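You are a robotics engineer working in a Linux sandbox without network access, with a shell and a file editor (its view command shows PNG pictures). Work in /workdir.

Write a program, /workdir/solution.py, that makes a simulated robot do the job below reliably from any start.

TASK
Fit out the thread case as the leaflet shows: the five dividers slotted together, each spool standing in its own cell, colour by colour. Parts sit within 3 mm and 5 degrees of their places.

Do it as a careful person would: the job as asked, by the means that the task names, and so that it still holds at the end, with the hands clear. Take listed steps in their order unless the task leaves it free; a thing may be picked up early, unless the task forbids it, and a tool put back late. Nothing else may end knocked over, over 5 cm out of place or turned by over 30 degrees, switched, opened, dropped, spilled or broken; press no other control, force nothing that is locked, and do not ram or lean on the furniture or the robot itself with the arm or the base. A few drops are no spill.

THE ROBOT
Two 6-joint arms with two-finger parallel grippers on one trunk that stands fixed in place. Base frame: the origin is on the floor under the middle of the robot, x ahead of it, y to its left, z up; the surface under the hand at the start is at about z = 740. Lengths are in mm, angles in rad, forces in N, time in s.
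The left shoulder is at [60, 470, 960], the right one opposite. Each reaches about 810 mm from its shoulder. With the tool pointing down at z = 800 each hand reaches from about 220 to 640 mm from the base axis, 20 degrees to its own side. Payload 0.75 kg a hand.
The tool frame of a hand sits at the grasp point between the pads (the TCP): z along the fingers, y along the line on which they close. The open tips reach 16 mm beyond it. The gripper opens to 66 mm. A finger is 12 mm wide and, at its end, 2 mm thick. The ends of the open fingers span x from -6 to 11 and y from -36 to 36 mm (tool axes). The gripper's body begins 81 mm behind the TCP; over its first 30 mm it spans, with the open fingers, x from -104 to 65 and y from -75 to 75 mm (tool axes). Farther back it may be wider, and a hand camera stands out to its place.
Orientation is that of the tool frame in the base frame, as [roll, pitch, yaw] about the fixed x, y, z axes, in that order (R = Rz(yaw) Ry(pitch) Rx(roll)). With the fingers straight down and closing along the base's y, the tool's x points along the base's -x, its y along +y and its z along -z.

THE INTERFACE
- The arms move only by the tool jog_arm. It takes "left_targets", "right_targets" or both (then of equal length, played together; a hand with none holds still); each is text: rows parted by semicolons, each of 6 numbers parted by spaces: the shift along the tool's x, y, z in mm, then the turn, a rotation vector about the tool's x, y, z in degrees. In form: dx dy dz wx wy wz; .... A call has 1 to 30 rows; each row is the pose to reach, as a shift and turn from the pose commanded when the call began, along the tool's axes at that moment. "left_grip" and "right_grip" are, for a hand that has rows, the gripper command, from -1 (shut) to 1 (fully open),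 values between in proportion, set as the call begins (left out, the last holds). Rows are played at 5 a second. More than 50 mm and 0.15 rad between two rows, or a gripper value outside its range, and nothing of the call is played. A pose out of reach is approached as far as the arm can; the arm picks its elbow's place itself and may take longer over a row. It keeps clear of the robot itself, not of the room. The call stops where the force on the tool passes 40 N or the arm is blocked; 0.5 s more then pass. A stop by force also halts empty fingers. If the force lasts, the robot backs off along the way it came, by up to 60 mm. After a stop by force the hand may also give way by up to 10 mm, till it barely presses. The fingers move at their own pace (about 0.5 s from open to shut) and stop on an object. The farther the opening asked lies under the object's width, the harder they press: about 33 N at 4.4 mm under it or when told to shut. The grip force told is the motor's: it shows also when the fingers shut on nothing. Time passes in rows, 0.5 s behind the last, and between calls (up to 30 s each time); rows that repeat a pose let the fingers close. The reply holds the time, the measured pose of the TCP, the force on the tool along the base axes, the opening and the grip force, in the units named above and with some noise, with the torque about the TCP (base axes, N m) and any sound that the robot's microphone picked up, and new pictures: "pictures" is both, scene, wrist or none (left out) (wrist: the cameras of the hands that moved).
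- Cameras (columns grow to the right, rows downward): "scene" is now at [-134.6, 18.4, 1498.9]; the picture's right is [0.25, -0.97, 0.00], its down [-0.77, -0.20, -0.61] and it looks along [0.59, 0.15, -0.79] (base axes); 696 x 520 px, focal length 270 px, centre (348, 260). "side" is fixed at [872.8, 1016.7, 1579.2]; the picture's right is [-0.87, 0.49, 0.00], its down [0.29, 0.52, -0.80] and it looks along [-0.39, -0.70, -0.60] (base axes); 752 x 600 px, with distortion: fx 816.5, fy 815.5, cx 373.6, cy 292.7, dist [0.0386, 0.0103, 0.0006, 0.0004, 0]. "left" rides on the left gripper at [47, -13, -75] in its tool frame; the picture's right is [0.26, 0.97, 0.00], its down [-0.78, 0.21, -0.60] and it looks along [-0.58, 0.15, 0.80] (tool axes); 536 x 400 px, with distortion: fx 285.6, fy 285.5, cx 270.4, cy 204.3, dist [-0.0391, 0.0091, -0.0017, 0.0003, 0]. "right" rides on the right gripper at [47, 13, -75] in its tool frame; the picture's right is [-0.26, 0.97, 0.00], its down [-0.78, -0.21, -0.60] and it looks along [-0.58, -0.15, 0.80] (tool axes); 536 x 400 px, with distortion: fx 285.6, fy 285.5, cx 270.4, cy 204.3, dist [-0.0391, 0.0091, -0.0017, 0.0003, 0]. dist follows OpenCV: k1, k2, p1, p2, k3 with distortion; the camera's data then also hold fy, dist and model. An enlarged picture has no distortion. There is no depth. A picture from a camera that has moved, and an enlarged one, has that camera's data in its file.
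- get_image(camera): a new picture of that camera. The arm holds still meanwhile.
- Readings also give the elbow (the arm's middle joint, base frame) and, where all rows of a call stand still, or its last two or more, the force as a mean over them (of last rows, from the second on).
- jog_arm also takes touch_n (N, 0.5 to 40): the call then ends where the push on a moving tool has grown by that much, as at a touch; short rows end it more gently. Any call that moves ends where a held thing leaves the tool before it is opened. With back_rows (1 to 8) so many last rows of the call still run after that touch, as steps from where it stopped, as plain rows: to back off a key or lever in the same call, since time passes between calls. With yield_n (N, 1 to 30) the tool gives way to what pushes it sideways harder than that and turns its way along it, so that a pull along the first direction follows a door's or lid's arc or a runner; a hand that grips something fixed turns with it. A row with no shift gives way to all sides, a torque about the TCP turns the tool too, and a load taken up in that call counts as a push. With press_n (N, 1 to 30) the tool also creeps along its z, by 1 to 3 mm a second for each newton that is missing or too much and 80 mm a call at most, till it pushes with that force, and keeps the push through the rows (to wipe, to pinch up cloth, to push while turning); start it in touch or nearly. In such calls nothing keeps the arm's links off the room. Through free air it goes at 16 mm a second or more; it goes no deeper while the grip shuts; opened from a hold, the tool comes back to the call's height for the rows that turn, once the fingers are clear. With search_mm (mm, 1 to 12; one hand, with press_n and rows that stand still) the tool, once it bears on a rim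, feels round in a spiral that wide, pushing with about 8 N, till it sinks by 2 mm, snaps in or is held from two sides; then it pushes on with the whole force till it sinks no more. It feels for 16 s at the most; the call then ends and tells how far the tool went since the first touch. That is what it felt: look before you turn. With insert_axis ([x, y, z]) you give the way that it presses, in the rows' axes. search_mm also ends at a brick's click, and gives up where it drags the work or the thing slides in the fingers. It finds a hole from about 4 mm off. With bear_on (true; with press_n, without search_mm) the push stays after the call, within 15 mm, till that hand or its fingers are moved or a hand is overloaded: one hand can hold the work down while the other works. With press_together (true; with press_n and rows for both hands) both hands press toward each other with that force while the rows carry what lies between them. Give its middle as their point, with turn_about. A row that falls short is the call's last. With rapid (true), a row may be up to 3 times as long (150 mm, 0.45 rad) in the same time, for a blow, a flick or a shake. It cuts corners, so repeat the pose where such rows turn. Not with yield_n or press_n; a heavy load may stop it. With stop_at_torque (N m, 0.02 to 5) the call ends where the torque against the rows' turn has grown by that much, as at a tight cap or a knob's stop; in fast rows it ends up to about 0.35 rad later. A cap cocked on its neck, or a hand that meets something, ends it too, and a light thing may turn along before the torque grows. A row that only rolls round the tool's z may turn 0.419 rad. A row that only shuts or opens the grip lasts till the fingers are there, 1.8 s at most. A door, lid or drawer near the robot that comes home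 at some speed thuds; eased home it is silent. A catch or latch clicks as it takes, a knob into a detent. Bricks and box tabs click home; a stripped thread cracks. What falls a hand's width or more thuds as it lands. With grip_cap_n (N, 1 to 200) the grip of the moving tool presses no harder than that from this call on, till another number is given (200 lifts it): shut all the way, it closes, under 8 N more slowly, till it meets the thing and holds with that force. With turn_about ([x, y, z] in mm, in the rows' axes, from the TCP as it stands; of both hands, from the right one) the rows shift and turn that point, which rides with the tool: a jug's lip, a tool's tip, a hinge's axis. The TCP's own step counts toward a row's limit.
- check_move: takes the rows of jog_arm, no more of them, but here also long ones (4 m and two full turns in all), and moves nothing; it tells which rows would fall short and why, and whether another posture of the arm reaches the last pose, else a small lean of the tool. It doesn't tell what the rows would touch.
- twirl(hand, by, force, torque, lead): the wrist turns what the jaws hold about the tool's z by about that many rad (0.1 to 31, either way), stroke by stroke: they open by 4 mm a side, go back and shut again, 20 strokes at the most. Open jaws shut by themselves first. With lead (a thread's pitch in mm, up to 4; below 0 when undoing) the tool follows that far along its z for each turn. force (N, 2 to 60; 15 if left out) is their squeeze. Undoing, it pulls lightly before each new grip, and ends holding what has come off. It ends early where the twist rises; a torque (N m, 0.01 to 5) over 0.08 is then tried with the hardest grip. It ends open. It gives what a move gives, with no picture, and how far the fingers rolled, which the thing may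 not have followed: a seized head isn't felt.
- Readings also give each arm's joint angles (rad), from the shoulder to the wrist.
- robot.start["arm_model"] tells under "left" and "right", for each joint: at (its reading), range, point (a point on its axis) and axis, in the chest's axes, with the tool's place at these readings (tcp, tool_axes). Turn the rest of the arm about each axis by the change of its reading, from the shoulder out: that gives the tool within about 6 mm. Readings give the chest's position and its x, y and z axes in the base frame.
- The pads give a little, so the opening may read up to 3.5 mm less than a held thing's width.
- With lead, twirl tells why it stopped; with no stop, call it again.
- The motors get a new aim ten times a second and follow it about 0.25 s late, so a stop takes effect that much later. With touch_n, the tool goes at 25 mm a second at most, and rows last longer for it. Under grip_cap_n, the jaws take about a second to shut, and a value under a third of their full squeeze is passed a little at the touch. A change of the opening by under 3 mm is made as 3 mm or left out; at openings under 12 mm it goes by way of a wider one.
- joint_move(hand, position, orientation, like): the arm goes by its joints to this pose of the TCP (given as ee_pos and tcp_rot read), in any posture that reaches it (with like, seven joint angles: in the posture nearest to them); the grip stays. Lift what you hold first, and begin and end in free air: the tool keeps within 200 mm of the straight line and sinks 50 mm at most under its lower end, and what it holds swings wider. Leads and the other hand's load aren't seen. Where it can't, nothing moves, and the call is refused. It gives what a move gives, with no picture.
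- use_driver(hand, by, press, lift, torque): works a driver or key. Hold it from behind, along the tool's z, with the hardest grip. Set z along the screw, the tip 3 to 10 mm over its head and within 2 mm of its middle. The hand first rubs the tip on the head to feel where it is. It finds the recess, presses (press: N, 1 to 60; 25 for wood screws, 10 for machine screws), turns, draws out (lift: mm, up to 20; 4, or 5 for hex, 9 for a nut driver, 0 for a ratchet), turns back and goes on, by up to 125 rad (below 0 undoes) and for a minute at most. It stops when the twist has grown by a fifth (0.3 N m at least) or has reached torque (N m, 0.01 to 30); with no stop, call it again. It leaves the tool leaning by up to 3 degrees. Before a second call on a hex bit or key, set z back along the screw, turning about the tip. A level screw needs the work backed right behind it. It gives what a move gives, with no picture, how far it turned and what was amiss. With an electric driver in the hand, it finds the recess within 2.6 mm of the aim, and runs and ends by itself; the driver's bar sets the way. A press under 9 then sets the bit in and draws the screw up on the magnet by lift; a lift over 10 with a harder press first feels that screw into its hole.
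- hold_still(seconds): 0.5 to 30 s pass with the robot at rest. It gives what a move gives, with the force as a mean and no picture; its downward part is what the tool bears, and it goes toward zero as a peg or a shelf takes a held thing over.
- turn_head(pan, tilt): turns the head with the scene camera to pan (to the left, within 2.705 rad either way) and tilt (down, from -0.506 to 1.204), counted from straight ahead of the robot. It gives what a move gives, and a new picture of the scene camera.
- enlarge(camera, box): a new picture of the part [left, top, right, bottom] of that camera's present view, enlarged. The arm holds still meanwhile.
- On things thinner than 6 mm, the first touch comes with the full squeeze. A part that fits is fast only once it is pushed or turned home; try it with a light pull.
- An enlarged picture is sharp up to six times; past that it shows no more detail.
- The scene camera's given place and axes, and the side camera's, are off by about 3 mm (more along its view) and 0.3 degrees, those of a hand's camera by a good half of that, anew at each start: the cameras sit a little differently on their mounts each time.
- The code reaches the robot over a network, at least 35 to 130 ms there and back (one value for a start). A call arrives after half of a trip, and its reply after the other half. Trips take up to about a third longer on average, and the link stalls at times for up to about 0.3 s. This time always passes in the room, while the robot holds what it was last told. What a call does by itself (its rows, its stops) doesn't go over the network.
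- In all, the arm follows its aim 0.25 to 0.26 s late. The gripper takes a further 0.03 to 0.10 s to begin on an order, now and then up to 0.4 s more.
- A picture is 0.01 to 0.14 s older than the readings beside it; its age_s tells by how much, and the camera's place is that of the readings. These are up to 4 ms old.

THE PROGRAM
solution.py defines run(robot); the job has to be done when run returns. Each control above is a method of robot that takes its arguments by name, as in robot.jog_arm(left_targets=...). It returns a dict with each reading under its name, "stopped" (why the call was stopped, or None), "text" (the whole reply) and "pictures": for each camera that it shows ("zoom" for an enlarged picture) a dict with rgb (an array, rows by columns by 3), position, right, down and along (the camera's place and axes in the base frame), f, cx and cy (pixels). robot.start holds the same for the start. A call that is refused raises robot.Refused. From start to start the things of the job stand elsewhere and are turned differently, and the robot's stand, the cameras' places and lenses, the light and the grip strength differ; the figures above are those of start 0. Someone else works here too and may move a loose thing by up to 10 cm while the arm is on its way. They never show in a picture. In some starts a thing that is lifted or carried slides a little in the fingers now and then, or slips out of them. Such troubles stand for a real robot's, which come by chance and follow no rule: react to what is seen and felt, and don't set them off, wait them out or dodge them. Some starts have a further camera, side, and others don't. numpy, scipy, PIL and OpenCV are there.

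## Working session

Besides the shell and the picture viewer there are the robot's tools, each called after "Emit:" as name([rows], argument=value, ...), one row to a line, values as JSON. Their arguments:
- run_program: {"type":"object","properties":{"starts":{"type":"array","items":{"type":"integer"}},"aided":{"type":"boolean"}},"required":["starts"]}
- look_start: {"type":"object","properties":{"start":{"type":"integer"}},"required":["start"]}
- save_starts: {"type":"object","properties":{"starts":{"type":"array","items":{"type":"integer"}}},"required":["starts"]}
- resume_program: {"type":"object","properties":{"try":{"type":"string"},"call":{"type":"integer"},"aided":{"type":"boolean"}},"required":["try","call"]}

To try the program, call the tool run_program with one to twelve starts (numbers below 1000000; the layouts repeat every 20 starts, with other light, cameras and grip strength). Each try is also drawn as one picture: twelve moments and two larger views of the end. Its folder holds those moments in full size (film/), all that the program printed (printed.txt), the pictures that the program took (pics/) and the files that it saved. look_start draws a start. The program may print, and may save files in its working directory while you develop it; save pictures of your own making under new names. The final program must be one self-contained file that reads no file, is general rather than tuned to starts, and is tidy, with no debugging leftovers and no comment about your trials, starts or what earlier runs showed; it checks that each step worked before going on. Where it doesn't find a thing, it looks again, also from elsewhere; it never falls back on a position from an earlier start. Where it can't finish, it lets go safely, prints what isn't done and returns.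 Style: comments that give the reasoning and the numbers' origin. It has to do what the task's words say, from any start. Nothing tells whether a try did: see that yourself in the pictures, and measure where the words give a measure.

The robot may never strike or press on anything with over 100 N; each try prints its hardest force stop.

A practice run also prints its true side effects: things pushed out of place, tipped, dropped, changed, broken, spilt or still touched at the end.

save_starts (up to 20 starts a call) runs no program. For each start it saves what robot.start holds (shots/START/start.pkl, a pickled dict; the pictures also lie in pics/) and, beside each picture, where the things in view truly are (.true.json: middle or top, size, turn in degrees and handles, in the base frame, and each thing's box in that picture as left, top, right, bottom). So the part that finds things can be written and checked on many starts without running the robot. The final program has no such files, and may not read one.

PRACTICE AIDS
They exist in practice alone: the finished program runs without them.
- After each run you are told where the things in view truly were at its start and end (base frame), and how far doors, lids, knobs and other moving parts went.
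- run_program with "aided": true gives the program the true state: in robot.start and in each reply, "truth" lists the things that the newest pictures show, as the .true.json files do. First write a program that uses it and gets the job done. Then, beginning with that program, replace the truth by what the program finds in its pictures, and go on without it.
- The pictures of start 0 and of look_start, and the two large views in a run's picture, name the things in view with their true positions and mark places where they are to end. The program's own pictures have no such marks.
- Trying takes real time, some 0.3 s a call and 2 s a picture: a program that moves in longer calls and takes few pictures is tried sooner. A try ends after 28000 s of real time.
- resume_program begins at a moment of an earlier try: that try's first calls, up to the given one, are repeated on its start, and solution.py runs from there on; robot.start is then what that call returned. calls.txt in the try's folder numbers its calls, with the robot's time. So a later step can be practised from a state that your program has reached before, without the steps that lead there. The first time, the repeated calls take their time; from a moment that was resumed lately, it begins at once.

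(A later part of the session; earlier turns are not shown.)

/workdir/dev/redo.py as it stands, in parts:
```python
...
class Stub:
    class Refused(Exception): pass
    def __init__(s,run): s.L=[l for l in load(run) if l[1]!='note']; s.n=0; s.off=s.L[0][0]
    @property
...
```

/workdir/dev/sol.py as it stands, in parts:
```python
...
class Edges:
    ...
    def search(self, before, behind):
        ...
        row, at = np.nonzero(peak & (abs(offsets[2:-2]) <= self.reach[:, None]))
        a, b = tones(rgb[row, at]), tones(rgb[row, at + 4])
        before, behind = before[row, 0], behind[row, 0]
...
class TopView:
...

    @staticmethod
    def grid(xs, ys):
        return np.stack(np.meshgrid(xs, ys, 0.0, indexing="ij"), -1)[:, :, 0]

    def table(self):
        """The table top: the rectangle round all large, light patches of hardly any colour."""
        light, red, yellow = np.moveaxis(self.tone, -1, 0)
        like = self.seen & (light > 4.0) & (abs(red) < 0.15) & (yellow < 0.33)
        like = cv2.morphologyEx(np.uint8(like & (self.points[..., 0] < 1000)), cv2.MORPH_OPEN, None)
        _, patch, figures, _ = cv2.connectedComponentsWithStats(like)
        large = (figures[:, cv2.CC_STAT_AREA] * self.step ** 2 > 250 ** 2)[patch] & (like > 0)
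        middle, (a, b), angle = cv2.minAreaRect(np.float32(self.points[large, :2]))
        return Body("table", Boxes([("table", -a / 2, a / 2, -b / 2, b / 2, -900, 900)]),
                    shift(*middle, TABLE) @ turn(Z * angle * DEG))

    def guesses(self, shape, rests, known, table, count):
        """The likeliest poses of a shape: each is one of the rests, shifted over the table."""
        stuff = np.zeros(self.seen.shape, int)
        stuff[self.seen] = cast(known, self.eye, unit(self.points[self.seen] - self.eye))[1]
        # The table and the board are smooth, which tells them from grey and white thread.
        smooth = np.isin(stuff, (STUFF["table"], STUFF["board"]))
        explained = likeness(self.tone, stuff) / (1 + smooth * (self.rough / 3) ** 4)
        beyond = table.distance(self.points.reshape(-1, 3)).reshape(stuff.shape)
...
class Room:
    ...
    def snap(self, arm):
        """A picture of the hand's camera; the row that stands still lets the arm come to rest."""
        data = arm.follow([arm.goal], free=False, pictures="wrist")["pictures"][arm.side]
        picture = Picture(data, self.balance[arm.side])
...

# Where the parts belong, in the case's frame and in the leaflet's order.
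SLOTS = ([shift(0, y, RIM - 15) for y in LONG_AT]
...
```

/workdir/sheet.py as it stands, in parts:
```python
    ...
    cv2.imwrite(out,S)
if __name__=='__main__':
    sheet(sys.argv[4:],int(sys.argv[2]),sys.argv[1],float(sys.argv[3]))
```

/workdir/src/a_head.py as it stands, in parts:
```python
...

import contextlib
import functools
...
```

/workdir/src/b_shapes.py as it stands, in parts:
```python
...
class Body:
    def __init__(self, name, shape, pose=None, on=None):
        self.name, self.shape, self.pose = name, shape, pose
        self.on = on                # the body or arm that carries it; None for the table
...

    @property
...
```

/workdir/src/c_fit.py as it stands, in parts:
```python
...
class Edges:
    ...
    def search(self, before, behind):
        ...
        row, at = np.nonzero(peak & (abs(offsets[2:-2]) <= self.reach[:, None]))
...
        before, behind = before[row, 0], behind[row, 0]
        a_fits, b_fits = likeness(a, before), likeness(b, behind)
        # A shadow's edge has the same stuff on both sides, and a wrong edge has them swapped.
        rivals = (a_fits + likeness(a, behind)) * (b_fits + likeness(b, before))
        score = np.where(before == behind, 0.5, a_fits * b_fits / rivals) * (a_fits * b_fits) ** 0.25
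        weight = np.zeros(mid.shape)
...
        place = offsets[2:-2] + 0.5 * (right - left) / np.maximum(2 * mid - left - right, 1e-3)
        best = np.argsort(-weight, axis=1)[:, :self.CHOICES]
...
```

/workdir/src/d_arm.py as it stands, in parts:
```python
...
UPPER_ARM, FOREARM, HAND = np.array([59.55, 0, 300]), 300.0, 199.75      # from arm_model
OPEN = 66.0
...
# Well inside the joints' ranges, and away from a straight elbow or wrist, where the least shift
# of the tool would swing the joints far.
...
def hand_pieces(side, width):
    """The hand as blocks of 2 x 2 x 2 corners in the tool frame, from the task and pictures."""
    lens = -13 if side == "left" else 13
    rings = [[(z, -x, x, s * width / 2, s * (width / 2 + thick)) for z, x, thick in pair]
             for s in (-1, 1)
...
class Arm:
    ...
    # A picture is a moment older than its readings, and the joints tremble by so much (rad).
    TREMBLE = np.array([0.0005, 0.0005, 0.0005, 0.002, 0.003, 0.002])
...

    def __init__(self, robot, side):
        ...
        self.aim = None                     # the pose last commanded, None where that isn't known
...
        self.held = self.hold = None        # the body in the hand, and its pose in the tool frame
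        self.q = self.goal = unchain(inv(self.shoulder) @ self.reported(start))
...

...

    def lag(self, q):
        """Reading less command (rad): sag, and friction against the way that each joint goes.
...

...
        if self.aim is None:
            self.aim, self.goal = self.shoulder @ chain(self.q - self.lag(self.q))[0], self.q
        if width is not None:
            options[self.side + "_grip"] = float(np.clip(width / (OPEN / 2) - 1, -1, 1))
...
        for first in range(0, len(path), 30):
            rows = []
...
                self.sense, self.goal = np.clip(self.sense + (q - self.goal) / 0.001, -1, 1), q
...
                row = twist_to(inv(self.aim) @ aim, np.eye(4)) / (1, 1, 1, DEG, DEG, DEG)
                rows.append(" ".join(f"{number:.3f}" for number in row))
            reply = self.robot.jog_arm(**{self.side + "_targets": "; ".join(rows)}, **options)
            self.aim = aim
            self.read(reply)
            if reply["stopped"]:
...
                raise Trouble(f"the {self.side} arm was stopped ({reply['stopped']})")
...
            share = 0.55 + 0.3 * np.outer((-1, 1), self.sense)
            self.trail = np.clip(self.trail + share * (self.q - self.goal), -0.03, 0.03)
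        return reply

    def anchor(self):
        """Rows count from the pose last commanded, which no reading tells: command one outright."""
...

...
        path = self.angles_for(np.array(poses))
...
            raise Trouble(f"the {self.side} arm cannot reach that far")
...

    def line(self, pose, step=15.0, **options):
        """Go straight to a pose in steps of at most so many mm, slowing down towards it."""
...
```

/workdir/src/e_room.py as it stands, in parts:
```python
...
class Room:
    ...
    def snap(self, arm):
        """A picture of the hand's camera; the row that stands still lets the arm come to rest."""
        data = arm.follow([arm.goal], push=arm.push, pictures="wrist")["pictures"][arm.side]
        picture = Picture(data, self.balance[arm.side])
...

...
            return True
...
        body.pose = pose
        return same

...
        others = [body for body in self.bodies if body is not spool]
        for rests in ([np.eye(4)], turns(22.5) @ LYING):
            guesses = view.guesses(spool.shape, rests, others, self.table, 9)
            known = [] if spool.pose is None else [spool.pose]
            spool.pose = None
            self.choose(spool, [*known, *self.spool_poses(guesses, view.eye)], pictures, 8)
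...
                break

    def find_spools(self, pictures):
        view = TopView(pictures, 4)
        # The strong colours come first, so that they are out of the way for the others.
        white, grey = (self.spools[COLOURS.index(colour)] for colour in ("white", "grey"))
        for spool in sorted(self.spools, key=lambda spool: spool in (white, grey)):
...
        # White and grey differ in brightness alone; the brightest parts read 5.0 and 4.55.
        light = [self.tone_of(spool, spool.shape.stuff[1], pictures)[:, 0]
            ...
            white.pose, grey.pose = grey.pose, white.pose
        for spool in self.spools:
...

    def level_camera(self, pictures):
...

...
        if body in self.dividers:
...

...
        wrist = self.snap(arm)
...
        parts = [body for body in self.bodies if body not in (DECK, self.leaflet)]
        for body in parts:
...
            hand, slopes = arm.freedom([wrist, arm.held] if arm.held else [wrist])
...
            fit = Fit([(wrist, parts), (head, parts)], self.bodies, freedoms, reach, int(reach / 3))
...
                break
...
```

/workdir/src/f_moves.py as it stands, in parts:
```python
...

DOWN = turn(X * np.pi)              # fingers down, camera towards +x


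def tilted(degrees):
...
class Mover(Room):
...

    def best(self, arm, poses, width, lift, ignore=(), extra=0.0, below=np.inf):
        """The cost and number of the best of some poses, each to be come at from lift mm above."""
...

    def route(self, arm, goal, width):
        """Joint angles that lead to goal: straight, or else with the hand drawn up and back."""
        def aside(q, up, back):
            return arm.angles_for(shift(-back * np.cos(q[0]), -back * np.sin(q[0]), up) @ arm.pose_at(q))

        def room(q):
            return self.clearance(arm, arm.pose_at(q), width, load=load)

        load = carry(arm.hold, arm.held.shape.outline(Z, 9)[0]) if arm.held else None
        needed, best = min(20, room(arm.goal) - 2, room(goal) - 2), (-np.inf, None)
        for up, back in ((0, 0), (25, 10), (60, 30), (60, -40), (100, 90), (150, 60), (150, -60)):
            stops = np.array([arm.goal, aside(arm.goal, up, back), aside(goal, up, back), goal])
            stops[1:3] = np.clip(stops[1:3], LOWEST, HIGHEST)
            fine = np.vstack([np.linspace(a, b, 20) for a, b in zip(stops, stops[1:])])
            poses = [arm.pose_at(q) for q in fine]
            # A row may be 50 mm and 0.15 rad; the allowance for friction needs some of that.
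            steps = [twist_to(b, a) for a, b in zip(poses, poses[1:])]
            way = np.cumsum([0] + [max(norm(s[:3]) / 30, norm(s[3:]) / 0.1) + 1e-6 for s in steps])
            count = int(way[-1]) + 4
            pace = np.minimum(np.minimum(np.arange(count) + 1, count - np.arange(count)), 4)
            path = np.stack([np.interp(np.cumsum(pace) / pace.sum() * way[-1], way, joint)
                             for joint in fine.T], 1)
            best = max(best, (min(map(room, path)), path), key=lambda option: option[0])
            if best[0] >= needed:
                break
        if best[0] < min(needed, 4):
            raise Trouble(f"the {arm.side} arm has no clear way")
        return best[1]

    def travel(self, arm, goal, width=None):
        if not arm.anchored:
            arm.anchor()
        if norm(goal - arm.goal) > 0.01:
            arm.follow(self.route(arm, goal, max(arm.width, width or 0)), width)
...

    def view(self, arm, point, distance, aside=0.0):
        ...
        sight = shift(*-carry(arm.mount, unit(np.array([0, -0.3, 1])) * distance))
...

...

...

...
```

```bash
cd /workdir && python - <<'E'
p='src/c_fit.py'; s=open(p).read()
old=s[s.index("        a, b = tones(rgb[row, at])"):s.index("        place = offsets[2:-2]")]
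new='''        # The colours are taken 2 and 4 pixels off, since some cameras draw a rim round each edge.
        a, b = (tones(rgb[row, np.clip(at + 2 + np.c_[[2, 4]] * side, 0, 2 * half)]) for side in (-1, 1))
        before, behind = before[row, 0], behind[row, 0]
        a_fits, b_fits = likeness(a, before), likeness(b, behind)
        # A shadow's edge has the same stuff on both sides, and a wrong edge has them swapped.
        rivals = (a_fits + likeness(a, behind)) * (b_fits + likeness(b, before))
        score = np.where(before == behind, 0.5, a_fits * b_fits / rivals) * (a_fits * b_fits) ** 0.25
        weight = np.zeros(mid.shape)
        weight[row, at] = score.max(0) * (1 - np.exp(-((a - b)[0] ** 2).sum(1) / 0.2 ** 2))
'''
s=s.replace(old,new); open(p,'w').write(s)

p='src/d_arm.py'; s=open(p).read()
old=s[s.index("    def follow("):s.index("    def anchor(")]
new='''    def follow(self, path, width=None, push=None, **options):
        """Lead the joints through these readings, five a second. push is the force and torque
        (N, N m) that the tool is to build up on what it touches, or None in free air; there, what
        the joints fall short by at the end is remembered and allowed for from then on."""
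        if self.aim is None:
            self.aim, self.goal = self.shoulder @ chain(self.q - self.lag(self.q))[0], self.q
        if width is not None:
            options[self.side + "_grip"] = float(np.clip(width / (OPEN / 2) - 1, -1, 1))
        pushes = np.linspace(self.push, TOUCHING if push is None else push, len(path) + 1)[1:]
        for first in range(0, len(path), 30):
            rows = []
            for q, self.push in zip(path[first:first + 30], pushes[first:]):
                self.sense, self.goal = np.clip(self.sense + (q - self.goal) / 0.001, -1, 1), q
                tool, axes, points = chain(q)
                torque = np.cross(axes, tool[:3, 3] - points) @ self.push[:3] / 1000 + axes @ self.push[3:]
                aim = self.shoulder @ chain(q - self.lag(q) + torque / self.STIFFNESS)[0]
                row = twist_to(inv(self.aim) @ aim, np.eye(4)) / (1, 1, 1, DEG, DEG, DEG)
                rows.append(" ".join(f"{number:.3f}" for number in row))
            reply = self.robot.jog_arm(**{self.side + "_targets": "; ".join(rows)}, **options)
            self.aim = aim
            self.read(reply)
            if reply["stopped"]:
                self.aim, self.goal, self.push, self.anchored = None, self.q, TOUCHING, False
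                raise Trouble(f"the {self.side} arm was stopped ({reply['stopped']})")
        if push is None:
            share = 0.55 + 0.3 * np.outer((-1, 1), self.sense)
            self.trail = np.clip(self.trail + share * (self.q - self.goal), -0.03, 0.03)
        return reply

'''
s=s.replace(old,new)
s=s.replace('''    TREMBLE = np.array([0.0005, 0.0005, 0.0005, 0.002, 0.003, 0.002])
''','''    TREMBLE = np.array([0.0005, 0.0005, 0.0005, 0.002, 0.003, 0.002])
    STIFFNESS = np.array([80, 80, 80, 10, 10, 10])      # N m per rad, from the sag and the torques
''').replace('''        self.held = self.hold = None ''','''        self.anchored = False               # whether aim is known exactly
        self.push = TOUCHING
        self.held = self.hold = None ''').replace('''OPEN = 66.0
''','''OPEN = 66.0
TOUCHING = np.zeros(6)              # a push of no force
''')
old=s[s.index("    def trace("):s.index("    def line(")]
new='''    def trace(self, poses, strict=True, **options):
        path = self.angles_for(np.array(poses))
        if strict and ((path < LOWEST) | (path > HIGHEST)).any():
            raise Trouble(f"the {self.side} arm cannot reach that far")
        return self.follow(np.clip(path, LOWEST, HIGHEST), **options)

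'''
s=s.replace(old,new)
s=s.replace('''    def lag(self, q):''','''    def forget(self):
        """Allow for what has been learnt being partly wrong."""
        self.doubt = 0.95 * self.doubt + 0.05 * np.diag(self.DOUBT ** 2)

    def lag(self, q):''')
open(p,'w').write(s)

p='src/b_shapes.py'; s=open(p).read()
s=s.replace('''None for the table
''','''None for the table
        self.slot = None            # of a divider that is seated: its pose in the case
''');open(p,'w').write(s)

p='src/e_room.py'; s=open(p).read()
s=s.replace('arm.follow([arm.goal], free=False, pictures','arm.follow([arm.goal], push=arm.push, pictures')
old=s[s.index("    def look("):]
new='''    def play(self, body, scale):
        """How a body may have shifted since it was last measured."""
        if body.on in self.arms:        # the pads fix it crosswise, but it can slide between them
            return leeway([body], (1.5 * scale, 0.5, 1.5 * scale), (0.6, 2 * scale, 0.4),
                          body.on.pose[:3, :3])
        if body.slot is not None:
            return leeway([body], (0.3, 0.3, 0), (0.7, 0, 0.1), body.pose[:3, :3])
        if body in self.dividers and body.on is self.rack:
            return leeway([body], (scale, 0.4, 0), (1, 0, 0.2), body.pose[:3, :3])
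        if body in self.dividers:
            return leeway([body], scale, scale / 2)
        return sliding(self.with_load(body), 1.2 * scale, 80 * scale / body.shape.radius)

    def look(self, arm, *wanted, wide=False):
        """Measure the hand, its load and the things round it, by its camera and the head's. The
        wanted bodies have to be found; in doubt, or if wide, they are sought farther afield too."""
        wrist = self.snap(arm)
        head = self.zoom(wanted[0].middle if wanted else arm.pose[:3, 3], 180)
        parts = [body for body in self.bodies if body not in (DECK, self.leaflet)]
        for body in parts:
            body.pose = body.pose if body.slot is None else self.case.pose @ body.slot
        things, fits = [wrist, *parts], []
        before = [thing.pose for thing in things]
        for scale in (1, 5):
            hand, slopes = arm.freedom([wrist, arm.held] if arm.held else [wrist])
            freedoms = [hand] + [self.play(body, scale if body in wanted else 1) for body in parts]
            reach = 4 * scale + 1.5 * norm(hand.basis * np.c_[[1, 1, 1, 100, 100, 100]])
            fit = Fit([(wrist, parts), (head, parts)], self.bodies, freedoms, reach, int(reach / 3))
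            shares = [(fit.support(body)[0], body.name) for body in wanted]
            share, name = min(shares + [(fit.support(picture=wrist)[0], arm.side + " hand")])
            fits.append((fit.support()[1] - 2 * scale, share, name, hand, [thing.pose for thing in things]))
            for thing, pose in zip(things, before):
                thing.pose = pose
            if share > SURE and not wide:
                break
            if fit.support(picture=wrist)[0] < SURE and scale == 1:
                arm.forget()
        _, share, name, hand, poses = max(fits, key=lambda fit: fit[0])
        if share > DOUBTFUL:
            for thing, pose in zip(things, poses):
                thing.pose = pose
            if arm.held:
                arm.hold = arm.mount @ inv(wrist.pose) @ arm.held.pose
            arm.learn(hand, slopes)
        elif wanted:
            raise Trouble(f"the {name} is not where it was expected")
        return wrist


'''
s=s.replace(old,new)
old=s[s.index("    def find_spools("):s.index("        # White and grey differ")]
new='''    def stayed(self, body, pictures):
        """Whether a body is where it was, for all that the pictures can tell."""
        if body.pose is None or body.on in self.arms:
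            return body.pose is not None
        if sum(Edges(picture, body, self.bodies, 3, 5).count for picture in pictures) < 12:
            return True
        pose, middle = body.pose, body.middle
        same = self.test(body, pictures, 3) > 0.5 and norm(body.middle - middle) < 3
        body.pose = pose
        return same

    def find_spool(self, spool, pictures, view):
        others = [body for body in self.bodies if body is not spool]
        for rests in ([np.eye(4)], turns(22.5) @ LYING):
            guesses = view.guesses(spool.shape, rests, others, self.table, 9)
            known = [] if spool.pose is None else [spool.pose]
            spool.pose = None
            self.choose(spool, [*known, *self.spool_poses(guesses, view.eye)], pictures, 8)
            if spool.pose is not None and self.test(spool, pictures, 3) > SURE:
                break

    def find_spools(self, pictures):
        view = TopView(pictures, 4)
        # The strong colours come first, so that they are out of the way for the others.
        white, grey = (self.spools[COLOURS.index(colour)] for colour in ("white", "grey"))
        for spool in sorted(self.spools, key=lambda spool: spool in (white, grey)):
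            if not self.stayed(spool, pictures):
                self.find_spool(spool, pictures, view)
'''
s=s.replace(old,new)
s=s.replace('''        for spool in self.spools:
            spool.on = None if spool.pose is None else self.ground(spool.middle)[0]
''','''        for spool in self.spools:
            if spool.pose is not None and spool.on not in self.arms:
                spool.on = self.ground(spool.middle)[0]
''')
open(p,'w').write(s)
E
grep -n "learn" -A8 src/d_arm.py | head -20
```

```text
173:    def learn(self, freedom, slopes):
174-        """A Kalman step from where a fit has found the hand."""
175-        before = freedom.basis @ freedom.basis.T
176-        gain = self.doubt @ slopes.T @ inv(before)
177-        self.errors += gain @ freedom.moved
178-        self.doubt -= gain @ (before - freedom.spread) @ gain.T
179-        self.update()
180-
181-    def forget(self):
182:        """Allow for what has been learnt being partly wrong."""
183-        self.doubt = 0.95 * self.doubt + 0.05 * np.diag(self.DOUBT ** 2)
184-
185-    def lag(self, q):
186-        """Reading less command (rad): sag, and friction against the way that each joint goes.
187-        The figures were measured by moving the joints to and fro."""
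188-        weight = burden(q)
189-        sag = np.array([0, 4.6, 2, 0, 0, 0]) + weight * (0, 1.4, 1.4, 11, 11, 0)
190-        friction = np.array([3.5, 2, 3.5, 2.5, 2.5, 5]) + abs(weight) * (0, 0.9, 0.9, 0, 0, 0)
```

```bash
cd /workdir && python - <<'E'
p='src/e_room.py'; s=open(p).read()
s=s.replace('''            fits.append((fit.support()[1] - 2 * scale, share, name, hand, [thing.pose for thing in things]))
''','''            fits.append((fit.support()[1] - 2 * scale, share, name, hand, arm.doubt,
                         [thing.pose for thing in things]))
''').replace("_, share, name, hand, poses = max","_, share, name, hand, arm.doubt, poses = max")
open(p,'w').write(s)

p='src/f_moves.py'; s=open(p).read()
old=s[s.index("    def best("):s.index("    def route(")]
new='''    @staticmethod
    def effort(arm, poses, lift):
        """The strain of poses that are come at from lift mm above. A leaning hand counts as some
        strain too, since it sees less and gives way sideways as it bears down."""
        tilt = np.arccos(np.clip(-poses[..., 2, 2], -1, 1)) / DEG
        strain = np.maximum(arm.strain(poses), arm.strain(raised(poses, lift)))
        return np.where(tilt < 58, strain + (tilt / 30) ** 2, np.inf)

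    def best(self, arm, poses, width, lift, ignore=(), extra=0.0):
        """The cost and number of the best of some poses, by effort and by room for the hand."""
        costs = self.effort(arm, poses, lift) + extra
        best = (np.inf, None)
        for number in np.argsort(costs):
            if costs[number] >= best[0]:
                break
            gap = min(self.clearance(arm, raised(poses[number], height), width, ignore, limit=12)
                      for height in (0, lift / 2, lift))
            if gap > 2 and costs[number] + 12 / gap - 1 < best[0]:
                best = (costs[number] + 12 / gap - 1, number)
        return best

'''
s=s.replace(old,new)
old=s[s.index("    def route("):s.index("    def travel(")]
new='''    def route(self, arm, goal, width):
        """Joint angles that lead to goal: straight, or else with the hand drawn up and back."""
        def aside(q, up, back):
            return arm.angles_for(shift(-back * np.cos(q[0]), -back * np.sin(q[0]), up) @ arm.pose_at(q))

        def spare(pose):
            """The room beyond what is wanted: 22 mm, or less near an end that has less."""
            wanted = min(22, *(room - 2 + norm((pose - end)[:3, 3]) / 4 for end, room in ends))
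            return self.clearance(arm, pose, width, load=load) - wanted

        load = carry(arm.hold, arm.held.shape.outline(Z, 9)[0]) if arm.held else None
        ends = [(end, self.clearance(arm, end, width, load=load)) for end in map(arm.pose_at, (arm.goal, goal))]
        best = (-np.inf, None)
        for up, back in ((0, 0), (25, 10), (60, 30), (60, -40), (100, 90), (150, 60), (150, -60)):
            stops = np.array([arm.goal, aside(arm.goal, up, back), aside(goal, up, back), goal])
            stops[1:3] = np.clip(stops[1:3], LOWEST, HIGHEST)
            fine = np.vstack([np.linspace(a, b, 20) for a, b in zip(stops, stops[1:])])
            poses = [arm.pose_at(q) for q in fine]
            # A row may be 50 mm and 0.15 rad; the allowance for friction needs some of that.
            steps = [twist_to(b, a) for a, b in zip(poses, poses[1:])]
            way = np.cumsum([0] + [max(norm(s[:3]) / 30, norm(s[3:]) / 0.1) + 1e-6 for s in steps])
            count = int(way[-1]) + 4
            pace = np.minimum(np.minimum(np.arange(count) + 1, count - np.arange(count)), 4)
            path = np.stack([np.interp(np.cumsum(pace) / pace.sum() * way[-1], way, joint)
                             for joint in fine.T], 1)
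            best = max(best, (min(spare(arm.pose_at(q)) for q in path), path), key=lambda way: way[0])
            if best[0] >= 0:
                break
        if best[0] < -12:
            raise Trouble(f"the {arm.side} arm has no clear way")
        return best[1]

'''
s=s.replace(old,new)
old=s[s.index("    def view("):]
new='''    def view(self, arm, point, distance, aside=0.0):
        """Bring the open hand's camera to bear on a point, rolled about so far from straight."""
        sight = shift(*-carry(arm.mount, unit(np.array([0, -0.3, 1])) * distance))
        leans = (-30, -15, 0, 15, 30)
        poses = np.array([shift(*point) @ yaw @ tilted(t) @ sight
                          for t in leans for yaw in turns(15, stop=360)])
        extra = abs(arm.angles_for(poses)[:, 5] - aside) + np.repeat(leans, 24) / 30
        extra[(poses @ arm.mount)[:, 0, 3] < 230] = np.inf          # the deck would be in the way
        _, number = self.best(arm, poses, OPEN, -25, extra=extra)
        if number is not None:
            self.go(arm, poses[number], OPEN)
        return number is not None

    def take(self, arm, body, pose, thickness, lift):
        """Close the fingers, coming from above, on a body that is so thick between them."""
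        grasp = inv(body.pose) @ pose
        self.go(arm, raised(pose, lift), thickness + GAPE)
        self.look(arm, body, wide=True)
        arm.settle(raised(body.pose @ grasp, 38), 2.5)
        self.look(arm, body)
        arm.settle(body.pose @ grasp, 2)
        arm.follow([arm.goal] * 3, width=0, push=TOUCHING)
        if abs(arm.width + 1.5 - thickness) > 2.4:          # the pads give by up to 3.5 mm
            raise Trouble(f"the fingers closed to {arm.width:.1f} mm on the {body.name}")

    def pick(self, arm, body, pose, thickness, lift):
        self.take(arm, body, pose, thickness, lift)
        arm.held, arm.hold, arm.grip, body.on = body, inv(arm.pose) @ body.pose, arm.width, arm
        arm.line(raised(arm.pose_at(arm.goal), lift), strict=False)
        self.look(arm, body)

    def let_go(self, arm, gape, lift):
        """Open the fingers by so much and draw them straight up."""
        if arm.held:
            arm.held.on, arm.held = self.ground(arm.held.middle)[0], None
        arm.follow([arm.goal] * 2, width=arm.width + gape, push=TOUCHING)
        arm.line(raised(arm.pose_at(arm.goal), lift), strict=False)


'''
s=s.replace(old,new)
s=s.replace('''camera towards +x
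''','''camera towards +x
GAPE = 18.0                         # how much wider than a part the fingers open to take it
''')
open(p,'w').write(s)
p='src/d_arm.py'; s=open(p).read()
s=s.replace('''in the tool frame
        self.q =''','''in the tool frame
        self.grip = None                    # the opening that was read as it was taken
        self.q =''');open(p,'w').write(s)
E
cat > src/g_job.py <<'E'
# ---------------------------------------------------------------------------------------------
# The dividers.
# ---------------------------------------------------------------------------------------------

# Where the parts belong, in the case's frame and in the leaflet's order.
SLOTS = ([shift(0, y, RIM - 15) for y in LONG_AT]
         + [shift(x, 0, RIM - 15) @ turn(Z * np.pi / 2) for x in SHORT_AT])
CELLS = [shift(PITCH * (k % 4 - 1.5), PITCH * (1 - k // 4), FLOOR) for k in range(12)]
THREAD = 33.6                       # a spool's diameter
LEANS = (0, 12, 22, 30, 36)         # leaning towards its shoulder, a hand reaches farther
BOTH_WAYS = np.array([np.eye(4), HALF_TURN])


def slanted(half, forward, height, slant, aside=(0, 0)):
    """A divider in its slot's frame, placed by the lower corner of its leading (+x) end: that is
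    moved forward, and up to a height over the rim; slant is how much higher the other corner is,
    and aside moves each of the two sideways."""
    return (shift(half + forward, aside[0], 15 + height)
            @ turn(np.array([0, slant, aside[0] - aside[1]]) / (2 * half)) @ shift(-half, 0, 15))


def divider_grasps(divider):
    """Tool poses between a divider's notches, tips 20 mm under its upper edge, and their costs."""
    places = (-26, 26, 70) if divider.shape.half[0] > 100 else (0, 52)
    return (np.array([shift(along, 0, 11) @ tilted(tilt) for along in places for tilt in LEANS]),
            (np.repeat(places, len(LEANS)) / 50) ** 2)


class Fitter(Mover):
    def plan_slot(self, arm, divider, slot, grasp):
        """The cost of putting a divider into a slot with a grasp, and which way round."""
        slots = self.case.pose @ slot @ BOTH_WAYS
        start = arm.strain(slots @ slanted(divider.shape.half[0], -10, 22, 22) @ grasp)
        cost, way = self.best(arm, slots @ grasp, 12, 35, [divider], start / 2)
        return cost, slot @ BOTH_WAYS[way or 0]

    def plan_divider(self, arm, divider, slot):
        """The cost of the best way to bring a divider to a slot, and the pose that takes it."""
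        plans = []
        for grasp, extra in zip(*divider_grasps(divider)):
            picks = divider.pose @ BOTH_WAYS @ grasp
            cost, way = self.best(arm, picks, 4 + GAPE, 50, [divider])
            plans.append((extra + cost + self.plan_slot(arm, divider, slot, grasp)[0], picks[way or 0]))
        return min(plans, key=lambda plan: plan[0])

    def slot_in(self, arm, slot):
        """A groove leaves half a millimetre of play, less than the arm can hold. So the ends go
        in one by one, each swaying a little under a light push until it finds its groove."""
        divider = arm.held
        half = divider.shape.half[0]

        def tool(*place):
            return self.case.pose @ slot @ slanted(half, *place) @ inv(arm.hold)

        def corners(wide=False):
            """The two lower corners: how far forward of and beside their places, and above the rim."""
            self.look(arm, self.case, divider, wide=wide)
            ends = np.array([(half, 0, -15), (-half, 0, -15)])
            return (carry(inv(self.case.pose @ slot) @ divider.pose, ends) - ends - 30 * Z).T

        def push(forward, down=0):
            return np.r_[forward * (self.case.pose @ slot)[:3, 0] - down * Z, 0, 0, 0]

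        def swaying(stage):
            """Three swings, wider with each try at the same stage, with the share of the way."""
            tries[stage] += 1
            return zip(np.linspace(0, 1, 18), (1 + tries[stage]) * np.sin(np.arange(1, 19) * np.pi / 3))

        tries = collections.Counter()
        self.go(arm, tool(-10, 22, 22))
        forward, aside, height = corners(wide=True)
        while height.max() > -27.5:
            if max(tries.values(), default=0) > 4:
                raise Trouble(f"the {divider.name} does not go into its grooves")
            if height[0] > -2 or abs(aside).max() > 6:
                tries["dip"] += 1
                arm.settle(tool(-10, 5, 22), 2)
                corners()
                arm.settle(tool(-9, -7, 22), 1.2)
            elif height[1] < -2:
                arm.trace([tool(0, height.mean() * (1 - share) - 30 * share, 0, (sway / 2, sway / 2))
                           for share, sway in swaying("down")], push=push(0, tries["down"]))
            elif forward[0] > -2.5:
                arm.line(tool(0, -7, 12), 6, push=push(1.2))
                arm.trace([tool(0, -7, 12 - (9 + tries["rear"]) * share, (0, 1.25 * sway))
                           for share, sway in swaying("rear")], push=push(1.2))
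            else:
                if tries["front"]:
                    arm.settle(tool(-9, -7, 22), 1.2)
                arm.trace([tool(-8 + 6 * share, -7, 22, (sway, sway))
                           for share, sway in swaying("front")], push=push(0.6))
            forward, aside, height = corners()
        self.let_go(arm, 9, 45)
        if abs(corners()[2] + 30).max() > 2:
            raise Trouble(f"the {divider.name} is not right down")

    def case_places(self, distances, angles):
        """Poses of the case at these distances from its home, turned by these angles."""
        return np.array([twisted(self.home, np.r_[way[:3, 0] * distance, Z * angle * DEG])
                         for distance in distances for way in turns(15, stop=360) for angle in angles])

    def case_room(self, goal):
        """The least room that the case has on its straight way to a pose."""
        twist, outline = twist_to(goal, self.case.pose), self.case.shape.outline(Z, 14)[0]
        outline = outline[(abs(outline[:, :2]) >= OUTER).any(1)]
        points = np.vstack([carry(twisted(self.case.pose, share * twist), outline) for share in (0.4, 0.7, 1)])
        return min(-self.table.distance(points).max() + 15, points[:, 0].min() - 200,
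                   *(body.distance(points).min() for body in self.bodies
                     if body not in self.with_load(self.case)))

    def drag(self, places, costs):
        """Slide the case, by a grip on its wall, to the cheapest of these places that is free."""
        goal = next((places[k] for k in np.argsort(costs)
                     if np.isfinite(costs[k]) and self.case_room(places[k]) > 15), None)
        if goal is None:
            raise Trouble("there is no room to move the case")
        start, twist = self.case.pose, twist_to(goal, self.case.pose)
        if norm(twist * (1, 1, 1, 100, 100, 100)) < 10:
            return
        walls = [shift(x, 82) for x in (-78, -26, 26, 78)]
        walls += [shift(108, y) @ turn(Z * np.pi / 2) for y in SHORT_AT]
        grips = np.array([side @ wall @ way @ shift(z=RIM - 4) @ tilted(tilt)
                          for side in BOTH_WAYS for wall in walls for way in BOTH_WAYS for tilt in LEANS])
        # A pull that misses the middle by d turns the case by d / (80 mm)^2 for each mm it goes.
        miss = (np.cross(grips[:, :3, 3] @ start[:3, :3].T, twist[:3])[:, 2] - 80 ** 2 * twist[5]) / (norm(twist[:3]) + 10)
        plans = [(*self.best(arm, start @ grips, 12 + GAPE, 50, (), (miss / 25) ** 2 + self.effort(arm, goal @ grips, 50)), arm)
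                 for arm in self.arms if not arm.held]
        _, number, arm = min(plans, key=lambda plan: plan[0])
        if number is None:
            raise Trouble("the case's wall is out of reach")
        self.take(arm, self.case, start @ grips[number], 12, 50)
        start, twist = self.case.pose, twist_to(goal, self.case.pose)
        grip, push = inv(start) @ arm.pose, TOUCHING
        for share in (*np.linspace(0, 1, 3 + int(norm(twist[:3]) / 10))[1:], 1, 1):
            aim = twisted(start, share * twist) @ grip
            arm.line(aim, push=push)
            # The hand gives about 6 mm to a newton, so this finds the friction in a few steps.
            push = np.clip(push + twist_to(aim, arm.pose) * (0.13, 0.13, 0.06, 0, 0, 4), -DRAG, DRAG)
            self.put(self.case, twisted(start, twist_to(arm.pose @ inv(grip), start) * (1, 1, 0, 0, 0, 1)))
        arm.follow([arm.q] * 3, push=TOUCHING)
        self.let_go(arm, GAPE, 50)
        self.look(arm, self.case, wide=True)

    def fetch_case(self, arm):
        """Where some slots are hardly in reach, draw the case nearer for the time being."""
        self.home = self.case.pose if self.home is None else self.home
        places = self.case_places((0, 18, 32, 60, 85, 110, 140, 170, 200), (0, -12, 12))
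        twists = np.array([twist_to(place, self.home) for place in places])
        away = norm(twists[:, :3], axis=1)
        costs = away / 50 + abs(twists[:, 5]) * 8 + 2 * (away > 40)
        for divider, slot in zip(self.dividers, SLOTS):
            grasps, extra = divider_grasps(divider)
            tools = (places[:, None] @ slot @ BOTH_WAYS)[:, :, None] @ grasps
            costs += (self.effort(arm, tools, 50) + extra).min((1, 2))
        self.drag(places, costs)

    def return_case(self):
        places = self.case_places((0, 15, 28), (0, -10, 10))
        self.drag(places, [norm(twist_to(place, self.case.pose) * (1, 1, 1, 0, 0, 150)) for place in places])

    def fit_divider(self, number):
        slot, kind = SLOTS[number], self.dividers[number].name
        arm = min(self.arms, key=lambda arm: norm(arm.root[:3, 3] - self.rack.middle))
        if not arm.held:
            self.acquaint(arm, self.rack)
            plans = [(*self.plan_divider(arm, divider, slot), divider) for divider in self.dividers
                     if divider.name == kind and divider.on is self.rack]
            if not plans:
                raise Trouble(f"no {kind} is left in the rack")
            cost, tool, divider = min(plans, key=lambda plan: plan[0])
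            if np.isinf(cost) or self.home is None and number == 0 and max(
                    self.plan_divider(arm, *pair)[0] for pair in zip(self.dividers, SLOTS)) > 4:
                return self.fetch_case(arm)
            self.pick(arm, divider, tool, 4, 50)
        divider = arm.held
        cost, place = self.plan_slot(arm, divider, slot, inv(arm.hold))
        if np.isinf(cost):
            return self.fetch_case(arm)
        self.slot_in(arm, place)
        divider.slot = slot


DRAG = np.array([9, 9, 3, 0, 0, 0.25])

E
cat > src/h_job.py <<'E'
# ---------------------------------------------------------------------------------------------
# The spools, and the job as a whole.
# ---------------------------------------------------------------------------------------------

def spool_grasp(angle):
    """A grasp across the thread, with the fingers at this angle to the spool's axis: high up from
    above, which keeps them out of the cell, and at the middle from the side."""
    return shift(z=46 if abs(angle) < 38 else 38) @ tilted(angle) @ shift(z=-2 * (abs(angle) > 38))


ANGLES = [0] + [sign * angle for angle in (12, 21, 28, 35, 42, 50, 70, 90, 110) for sign in (1, -1)]
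AROUND = np.array(turns(15, stop=360))
SPOOL_GRASPS = np.array([AROUND @ spool_grasp(angle) for angle in ANGLES])


class Job(Fitter):
    home = None                     # where the case stood before it was drawn nearer

    def acquaint(self, arm, store):
        """Before an arm first comes near anything, two looks from high up show its errors."""
        for body, aside in ((self.case, 0.6), (store, -0.6)) if not arm.errors.any() else ():
            if self.view(arm, body.middle, 270, aside):
                self.look(arm, body)

    def search(self, spool):
        """Find a spool with a hand's camera: where it seemed to be, then along the deck, which
        hides a strip of the table from the head, and then all over the table."""
        places = [] if spool.pose is None else [spool.middle]
        side = np.sign(self.board.middle[1])
        places += [np.array([x, side * y, TABLE]) for x in (215, 400, 600) for y in (440, 200, -40, -280)]
        for place in places:
            arm = min(self.arms, key=lambda arm: norm(arm.root[:3, 3] - place))
            self.acquaint(arm, self.board)
            if self.view(arm, place, 250):
                pictures = [self.look(arm)]
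                spool.pose = None
                self.find_spool(spool, pictures, TopView(pictures, 3))
                if spool.pose is not None:
                    spool.on = self.ground(spool.middle)[0]
                    return
        raise Trouble(f"the {spool.name} is not to be found")

    def grasp_costs(self, spool, pose, gape=None):
        """For each arm and angle the cost of holding a spool at a pose, and the best grasp's
        number. Without a gape, the room for the hand is taken for granted."""
        tools = pose @ SPOOL_GRASPS
        uneven = (tools[..., 2, 1] / 0.2) ** 2          # one finger lower than the other
        if gape is None:
            return np.array([(self.effort(arm, tools, 70) + uneven).min(1) for arm in self.arms]), None
        found = [[self.best(arm, poses, THREAD + gape, 70, [spool], extra) for poses, extra in zip(tools, uneven)]
                 for arm in self.arms]
        return np.moveaxis(np.array(found, float), 2, 0)

    def free_spots(self, spool, rests):
        """Poses in which a spool could be left for a moment, with a cost for being hemmed in."""
        points = TopView.grid(np.arange(270, 600, 30), np.arange(-540, 541, 30)).reshape(-1, 3) + Z * (TABLE + 4)
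        on_board = (abs(carry(inv(self.board.pose), points)[:, :2]) < self.board.shape.half[:2] - 25).all(1)
        points[on_board] += Z * PLANK
        room = np.min([np.where(on_board & (body is self.board), np.inf, body.distance(points))
                       for body in self.bodies if body is not spool] + [-self.table.distance(points)], 0)
        return [(shift(*point - 4 * Z) @ rest, (45 / gap) ** 2)
                for point, gap in zip(points, room) for rest in rests if gap > 32 + 15 * lean(rest)]

    def plan_spool(self, spool, goal):
        """The arm, the pose that takes the spool, and where to put it: straight into its cell, or
        else, to be taken anew, upright or at least lying at a better place."""
        picks, ways = self.grasp_costs(spool, spool.pose, GAPE)
        puts, _ = self.grasp_costs(spool, goal, 12)
        plans = [(picks + puts, goal)]
        for rests, onward in (([np.eye(4)], puts), (turns(45, stop=360) @ LYING, np.where(np.abs(ANGLES) < 55, 8, np.inf))):
            if min(costs.min() for costs, _ in plans) > onward.min() + 3:
                def by_way_of(spot, gape=None):
                    there, _ = self.grasp_costs(spool, spot[0], gape)
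                    return picks + there + (there + onward).min() + 2 + spot[1], spot[0]
                spots = sorted(self.free_spots(spool, rests), key=lambda spot: by_way_of(spot)[0].min())
                plans += [by_way_of(spot, GAPE) for spot in spots[:24:3]]
        costs, place = min(plans, key=lambda plan: plan[0].min())
        if np.isinf(costs.min()):
            raise Trouble(f"the {spool.name} or its cell is out of reach")
        arm, angle = np.unravel_index(costs.argmin(), costs.shape)
        self.note(spool.name, arm, ANGLES[angle], costs.min().round(1), "" if place is goal else place[:3, 3].round(), "L" * int(lean(place)))
        return self.arms[arm], spool.pose @ SPOOL_GRASPS[angle, int(ways[arm, angle])], place

    def note(self, *words):
        pass

    def set_down(self, arm, place, gape):
        """Lower the held spool onto a place, centre it just above, touch down and let go."""
        spool, base = arm.held, self.ground(carry(place, arm.held.shape.middle))[0] or self.table
        wanted = (self.case, spool) if base is self.case else (spool,)
        tools = place @ AROUND @ inv(arm.hold)
        _, number = self.best(arm, tools, THREAD + gape, 72, extra=(tools[:, 2, 1] / 0.2) ** 2)
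        if number is None:
            raise Trouble(f"the {spool.name} cannot be set down as it is held")
        place = inv(base.pose) @ place @ AROUND[number]

        def tool(height):
            return raised(base.pose @ place @ inv(arm.hold), height)

        self.go(arm, tool(72))
        self.look(arm, *wanted, wide=True)
        arm.settle(tool(40), 3)
        arm.settle(tool(9), 3)
        self.look(arm, *wanted)
        arm.settle(tool(4), 0.9 if base is self.case else 3)
        arm.line(tool(-1.5), 3, push=TOUCHING)
        self.look(arm, *wanted)
        off = (spool.pose - base.pose @ place)[:2, 3]
        self.let_go(arm, gape + 1, 60)
        spool.pose = shift(*off) @ base.pose @ place
        self.look(arm, *wanted)

    def misfit(self, spool, cell):
        """How far a spool's foot or top is from where it belongs."""
        if spool.pose is None or spool.on is not self.case:
            return np.inf
        ends = np.outer((0, SPOOL_HEIGHT), Z)
        return norm(carry(inv(self.case.pose @ cell) @ spool.pose, ends) - ends, axis=1).max()

    def fit_spool(self, spool, cell):
        self.acquaint(min(self.arms, key=lambda arm: norm(arm.root[:3, 3] - self.board.middle)), self.board)
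        arm, place = spool.on, self.case.pose @ cell
        if arm not in self.arms:
            if spool.pose is None or lean(spool.pose) > 1:
                self.search(spool)
            arm, tool, place = self.plan_spool(spool, self.case.pose @ cell)
            self.pick(arm, spool, tool, THREAD, 70)
        if self.ground(place[:3, 3])[0] is self.case:
            self.set_down(arm, self.case.pose @ cell, 12)
        else:
            self.set_down(arm, place, GAPE)

    def steps(self):
        """What is left to do, in the leaflet's order: each a name, a method and its arguments."""
        for number, slot in enumerate(SLOTS):
            if not any(divider.slot is slot for divider in self.dividers):
                yield f"slot in {self.dividers[number].name} {number + 1}", self.fit_divider, number
        # The case has to end within 50 mm and 30 degrees of where it stood.
        if self.home is not None:
            away = twist_to(self.case.pose, self.home)
            if norm(away[:3]) > 42 or abs(away[5]) > 22 * DEG:
                yield "put the case back", self.return_case
        for spool, cell in zip(self.spools, CELLS):
            if self.misfit(spool, cell) > 2:        # the task's 3 mm, less 1 mm for the measuring
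                yield f"stand the {spool.name} in its cell", self.fit_spool, spool, cell

    def withdraw(self):
        """Take the hands out of whatever they were at; what they still hold stays in them."""
        for arm in self.arms:
            if norm(arm.goal - arm.rest) > 0.01:
                arm.follow([arm.q] * 3, push=TOUCHING)
                if arm.held and arm.width < arm.grip - 2:
                    arm.held.pose = arm.held.on = arm.held = None
                if arm.held:
                    arm.line(raised(arm.pose, max(0, TABLE + 130 - arm.pose[2, 3])), strict=False)
                else:
                    self.let_go(arm, 10, max(0, TABLE + 120 - arm.pose[2, 3]))
                    self.park(arm)

    def work(self):
        tries = collections.Counter()
        while max(tries.values(), default=0) < 9:
            name = "look the table over"
            try:
                self.withdraw()
                self.survey()
                if not any(self.steps()):
                    return
                while (step := next(self.steps(), None)) and tries[step[0]] < 9:
                    name, method, *arguments = step
                    method(*arguments)
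                    tries[name] += 1
            except (Trouble, self.robot.Refused) as trouble:
                tries[name] += 1
                print(f"While trying to {name}: {trouble}")
        print("Not done:", "; ".join(step[0] for step in self.steps()))


def run(robot):
    Job(robot).work()
E
sed -i 's/^import contextlib/import collections\nimport contextlib/' src/a_head.py; ./build.sh
cat > dev/mkrooms.py <<'E'
from redo import *
out={}
for k in range(20):
    L=load(SURVEY[k]); r=L[0][3]; R=Room(types.SimpleNamespace(start=full(r)))
    for a in R.arms: a.read(L[3][3])
    P=[R.hide_arms(Picture(pic(L[n][3]),R.balance['scene'])) for n in (3,7,5,4,6)]
    R.table=TopView(P[:1],8).table(); R.scene=P[0]; P=P[1:]
    R.find_furniture(P); R.find_dividers(P); R.find_spools(P[3:]); R.level_camera(P); R.find_knob(P[2:3])
    out[k]=dict(table=(R.table.shape.half,R.table.pose),poses=[b.pose for b in (R.case,R.rack,R.board,R.leaflet,*R.dividers,*R.spools)])
    print(k,[(s.name,None if s.pose is None else s.middle.round().tolist(),None if s.pose is None else round(heading(s.pose[:3,2])/DEG)) for s in R.spools if s.pose is None or lean(s.pose)>1])
pickle.dump(out,open('rooms.pkl','wb'))
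E
cd dev; python mkrooms.py
```

```text
0 [('blue spool', [225.0, -161.0, 757.0], 0)]
1 []
2 []
3 [('blue spool', [347.0, -94.0, 757.0], 96)]
4 []
5 []
6 []
7 [('orange spool', None, None), ('grey spool', [232.0, -399.0, 757.0], -89)]
8 [('orange spool', [339.0, -503.0, 757.0], -87)]
9 [('yellow spool', [590.0, -297.0, 757.0], -5), ('black spool', [435.0, -511.0, 757.0], -88)]
10 [('teal spool', [549.0, -313.0, 757.0], 8), ('blue spool', [221.0, -109.0, 757.0], 96)]
11 []
12 []
13 [('orange spool', None, None), ('yellow spool', [540.0, -311.0, 757.0], -5)]
14 [('black spool', [485.0, -500.0, 757.0], -95)]
15 [('orange spool', None, None)]
16 [('black spool', [376.0, -456.0, 757.0], -96)]
17 []
18 [('yellow spool', [592.0, -171.0, 757.0], -1)]
19 []
```

```bash
cd /workdir
cat > dev/dry.py <<'E'
"""Kinematic dry run of the whole job on the stored layouts."""
from redo import *
import traceback
ROOMS=pickle.load(open('/workdir/dev/rooms.pkl','rb'))
HID={(0,5):(213,-159,179),(7,1):(206,-491,177),(13,1):(220,-507,-85),(15,1):(213,-367,171)}
ROWS=[0,0]
def follow(s,path,width=None,push=None,**o):
    s.q=s.goal=np.array(path[-1]); ROWS[0]+=len(path); ROWS[1]+=1
    if width is not None: s.width=min(66,max(width,s.thick))
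    s.update()
Arm.follow=follow; Arm.anchor=lambda s:None; Arm.thick=0
class D(Job):
    def look(s,arm,*w,**k):
        arm.errors[0]=1e-9
    def survey(s): pass
    def note(s,*a): s.out.append(' '.join(map(str,a)).replace(' spool','').strip())
    def take(s,arm,body,pose,t,lift):
        arm.thick=t-1; super().take(arm,body,pose,t,lift)
        if body not in s.spools: s.note(body.name[:4],arm.side[0],round(180-lean(pose)/DEG),(inv(body.pose)@pose)[0,3].round(),)
    def drag(s,p,c):
        a=s.case.pose; super().drag(p,c); s.note('DRAG',tw(s.case.pose,a)[[0,1,5]].round())
    def find_spool(s,sp,*a): sp.pose=s.true[sp.name] if norm(carry(s.true[sp.name],Z*30)-s.at)<170 else None
    def view(s,arm,p,*a): s.at=p; return super().view(arm,p,*a)
    def set_down(s,arm,*a): sp=arm.held; super().set_down(arm,*a); s.true[sp.name]=sp.pose
sol.TopView=type('T',(),{'__init__':lambda *a:None,'grid':staticmethod(TopView.grid)})
def make(k,flip=False,cls=D):
    J=cls(types.SimpleNamespace(start=full(load(SURVEY[k])[0][3]),Refused=Stub.Refused)); R=ROOMS[k]; h=R['table'][0]; J.out=[]
    J.table=Body('table',Boxes([('table',-h[0],h[0],-h[1],h[1],-900,900)]),R['table'][1])
    for b,p in zip((J.case,J.rack,J.board,J.leaflet,*J.dividers,*J.spools),R['poses']): b.pose=p
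    for (kk,i),(x,y,a) in HID.items():
        if kk==k: J.spools[i].pose=shift(x,y,TABLE)@turn(Z*(a+180*flip)*DEG)@LYING
    for d in J.dividers: d.on=J.rack
    for s in J.spools: s.on=J.ground(s.middle)[0]
    J.true={s.name:s.pose for s in J.spools}
    return J
if __name__=='__main__':
    for k in map(int,sys.argv[1:]):
        J=make(k%20,k>=20); t=time.process_time(); ROWS[:]=0,0
        print('==',k,[round(float(J.plan_divider(J.left,*p)[0]),1) for p in zip(J.dividers,SLOTS)])
        try: J.work()
        except Exception: print(traceback.format_exc()[-600:])
        print('|'.join(J.out),'cpu %.0f sim %.0f'%(time.process_time()-t,ROWS[0]*.2+ROWS[1]*.6))
E
cd dev; python dry.py 0 1 2 3 4 2>&1 | uniq -c | cut -c1-900
```

```text
      1 == 0 [0.7, 0.7, 0.4, 0.4, 0.4]
      1 long l 0 26.0|long l 0 26.0|shor l 0 0.0|shor l 0 0.0|shor l 0 0.0|red 1 21 5.5|orange 1 21 5.8|yellow 1 0 5.3 [270. -60. 740.]|yellow 0 0 2.9|green 1 0 5.2 [270. -60. 740.]|green 0 0 2.9|teal 1 0 3.1|blue 1 110 14.0 [ 570. -480.  758.] L|blue 1 -42 10.4 [270. -30. 740.]|blue 0 0 2.8|purple 1 0 5.2 [270. -60. 740.]|purple 0 0 2.9|pink 1 0 5.2 [270. -60. 740.]|pink 0 0 2.9|brown 1 0 2.8|white 1 21 5.5|grey 1 0 7.8 [270. -60. 740.]|grey 0 21 5.5|black 1 0 7.8 [270. -60. 740.]|black 0 21 5.5 cpu 53 sim 847
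      1 == 1 [0.7, 0.7, 0.4, 0.4, 0.4]
      1 long l 0 -26.0|long l 0 -26.0|shor l 0 -0.0|shor l 0 0.0|shor l 0 -0.0|red 1 0 6.4 [270. -30. 740.]|red 0 0 2.8|orange 1 0 6.4 [270. -30. 740.]|orange 0 0 2.8|yellow 1 12 6.7 [270. -30. 740.]|yellow 0 0 2.8|green 1 0 6.4 [270. -30. 740.]|green 0 0 2.8|teal 1 21 5.5|blue 1 21 5.5|purple 1 21 5.5|pink 1 21 5.9|brown 1 0 2.8|white 1 0 2.9|grey 1 0 3.2|black 1 21 5.5 cpu 34 sim 715
      1 == 2 [0.7, 0.7, 0.5, 0.4, 0.4]
      1 long l 0 -26.0|long l 0 26.0|shor l 0 0.0|shor l 0 0.0|shor l 0 0.0|red 1 28 6.0|orange 1 21 5.5|yellow 1 21 5.5|green 1 0 3.4|teal 1 0 8.0 [270. -60. 740.]|teal 0 21 5.5|blue 1 0 5.5 [270. -60. 740.]|blue 0 0 2.9|purple 1 0 5.5 [270. -60. 740.]|purple 0 0 2.9|pink 1 21 5.5|brown 1 0 5.5 [270. -60. 740.]|brown 0 0 3.0|white 1 0 5.5 [270. -60. 740.]|white 0 0 2.9|grey 1 0 5.5 [270. -60. 740.]|grey 0 0 2.9|black 1 0 5.5 [270. -60. 740.]|black 0 0 2.9 cpu 47 sim 822
      1 == 3 [inf, 0.7, 1.1, 1.2, 0.7]
      1 Not done: slot in long divider 1; slot in long divider 2; slot in short divider 3; slot in short divider 4; slot in short divider 5; stand the red spool in its cell; stand the orange spool in its cell; stand the yellow spool in its cell; stand the green spool in its cell; stand the teal spool in its cell; stand the blue spool in its cell; stand the purple spool in its cell; stand the pink spool in its cell; stand the brown spool in its cell; stand the white spool in its cell; stand the grey spool in its cell; stand the black spool in its cell
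      1 case l 0 -26.0|DRAG [-32.   0.   0.]|long l 0 -26.0|DRAG [0. 0. 0.]|DRAG [0. 0. 0.]|DRAG [0. 0. 0.]|DRAG [0. 0. 0.]|DRAG [0. 0. 0.]|DRAG [0. 0. 0.]|DRAG [0. 0. 0.]|DRAG [0. 0. 0.] cpu 2 sim 55
      1 == 4 [inf, inf, 5.5, inf, inf]
      1 case r 22 -26.0|DRAG [-164.   44.    0.]|long l 0 26.0|long l 0 -26.0|shor l 0 -0.0|shor l 0 -0.0|shor l 12 0.0|case l 12 -26.0|DRAG [137. -37.   0.]|red 1 0 9.5 [ 300. -150.  740.]|red 0 35 7.3|orange 1 35 8.7|yellow 1 28 6.0|green 1 21 5.5|teal 1 0 7.7 [300. -90. 740.]|teal 0 21 5.6|blue 1 28 6.3|purple 1 21 5.5|pink 1 21 5.5|brown 1 35 7.5|white 1 21 5.7|grey 1 21 5.5|black 1 0 2.8 cpu 14 sim 675
```

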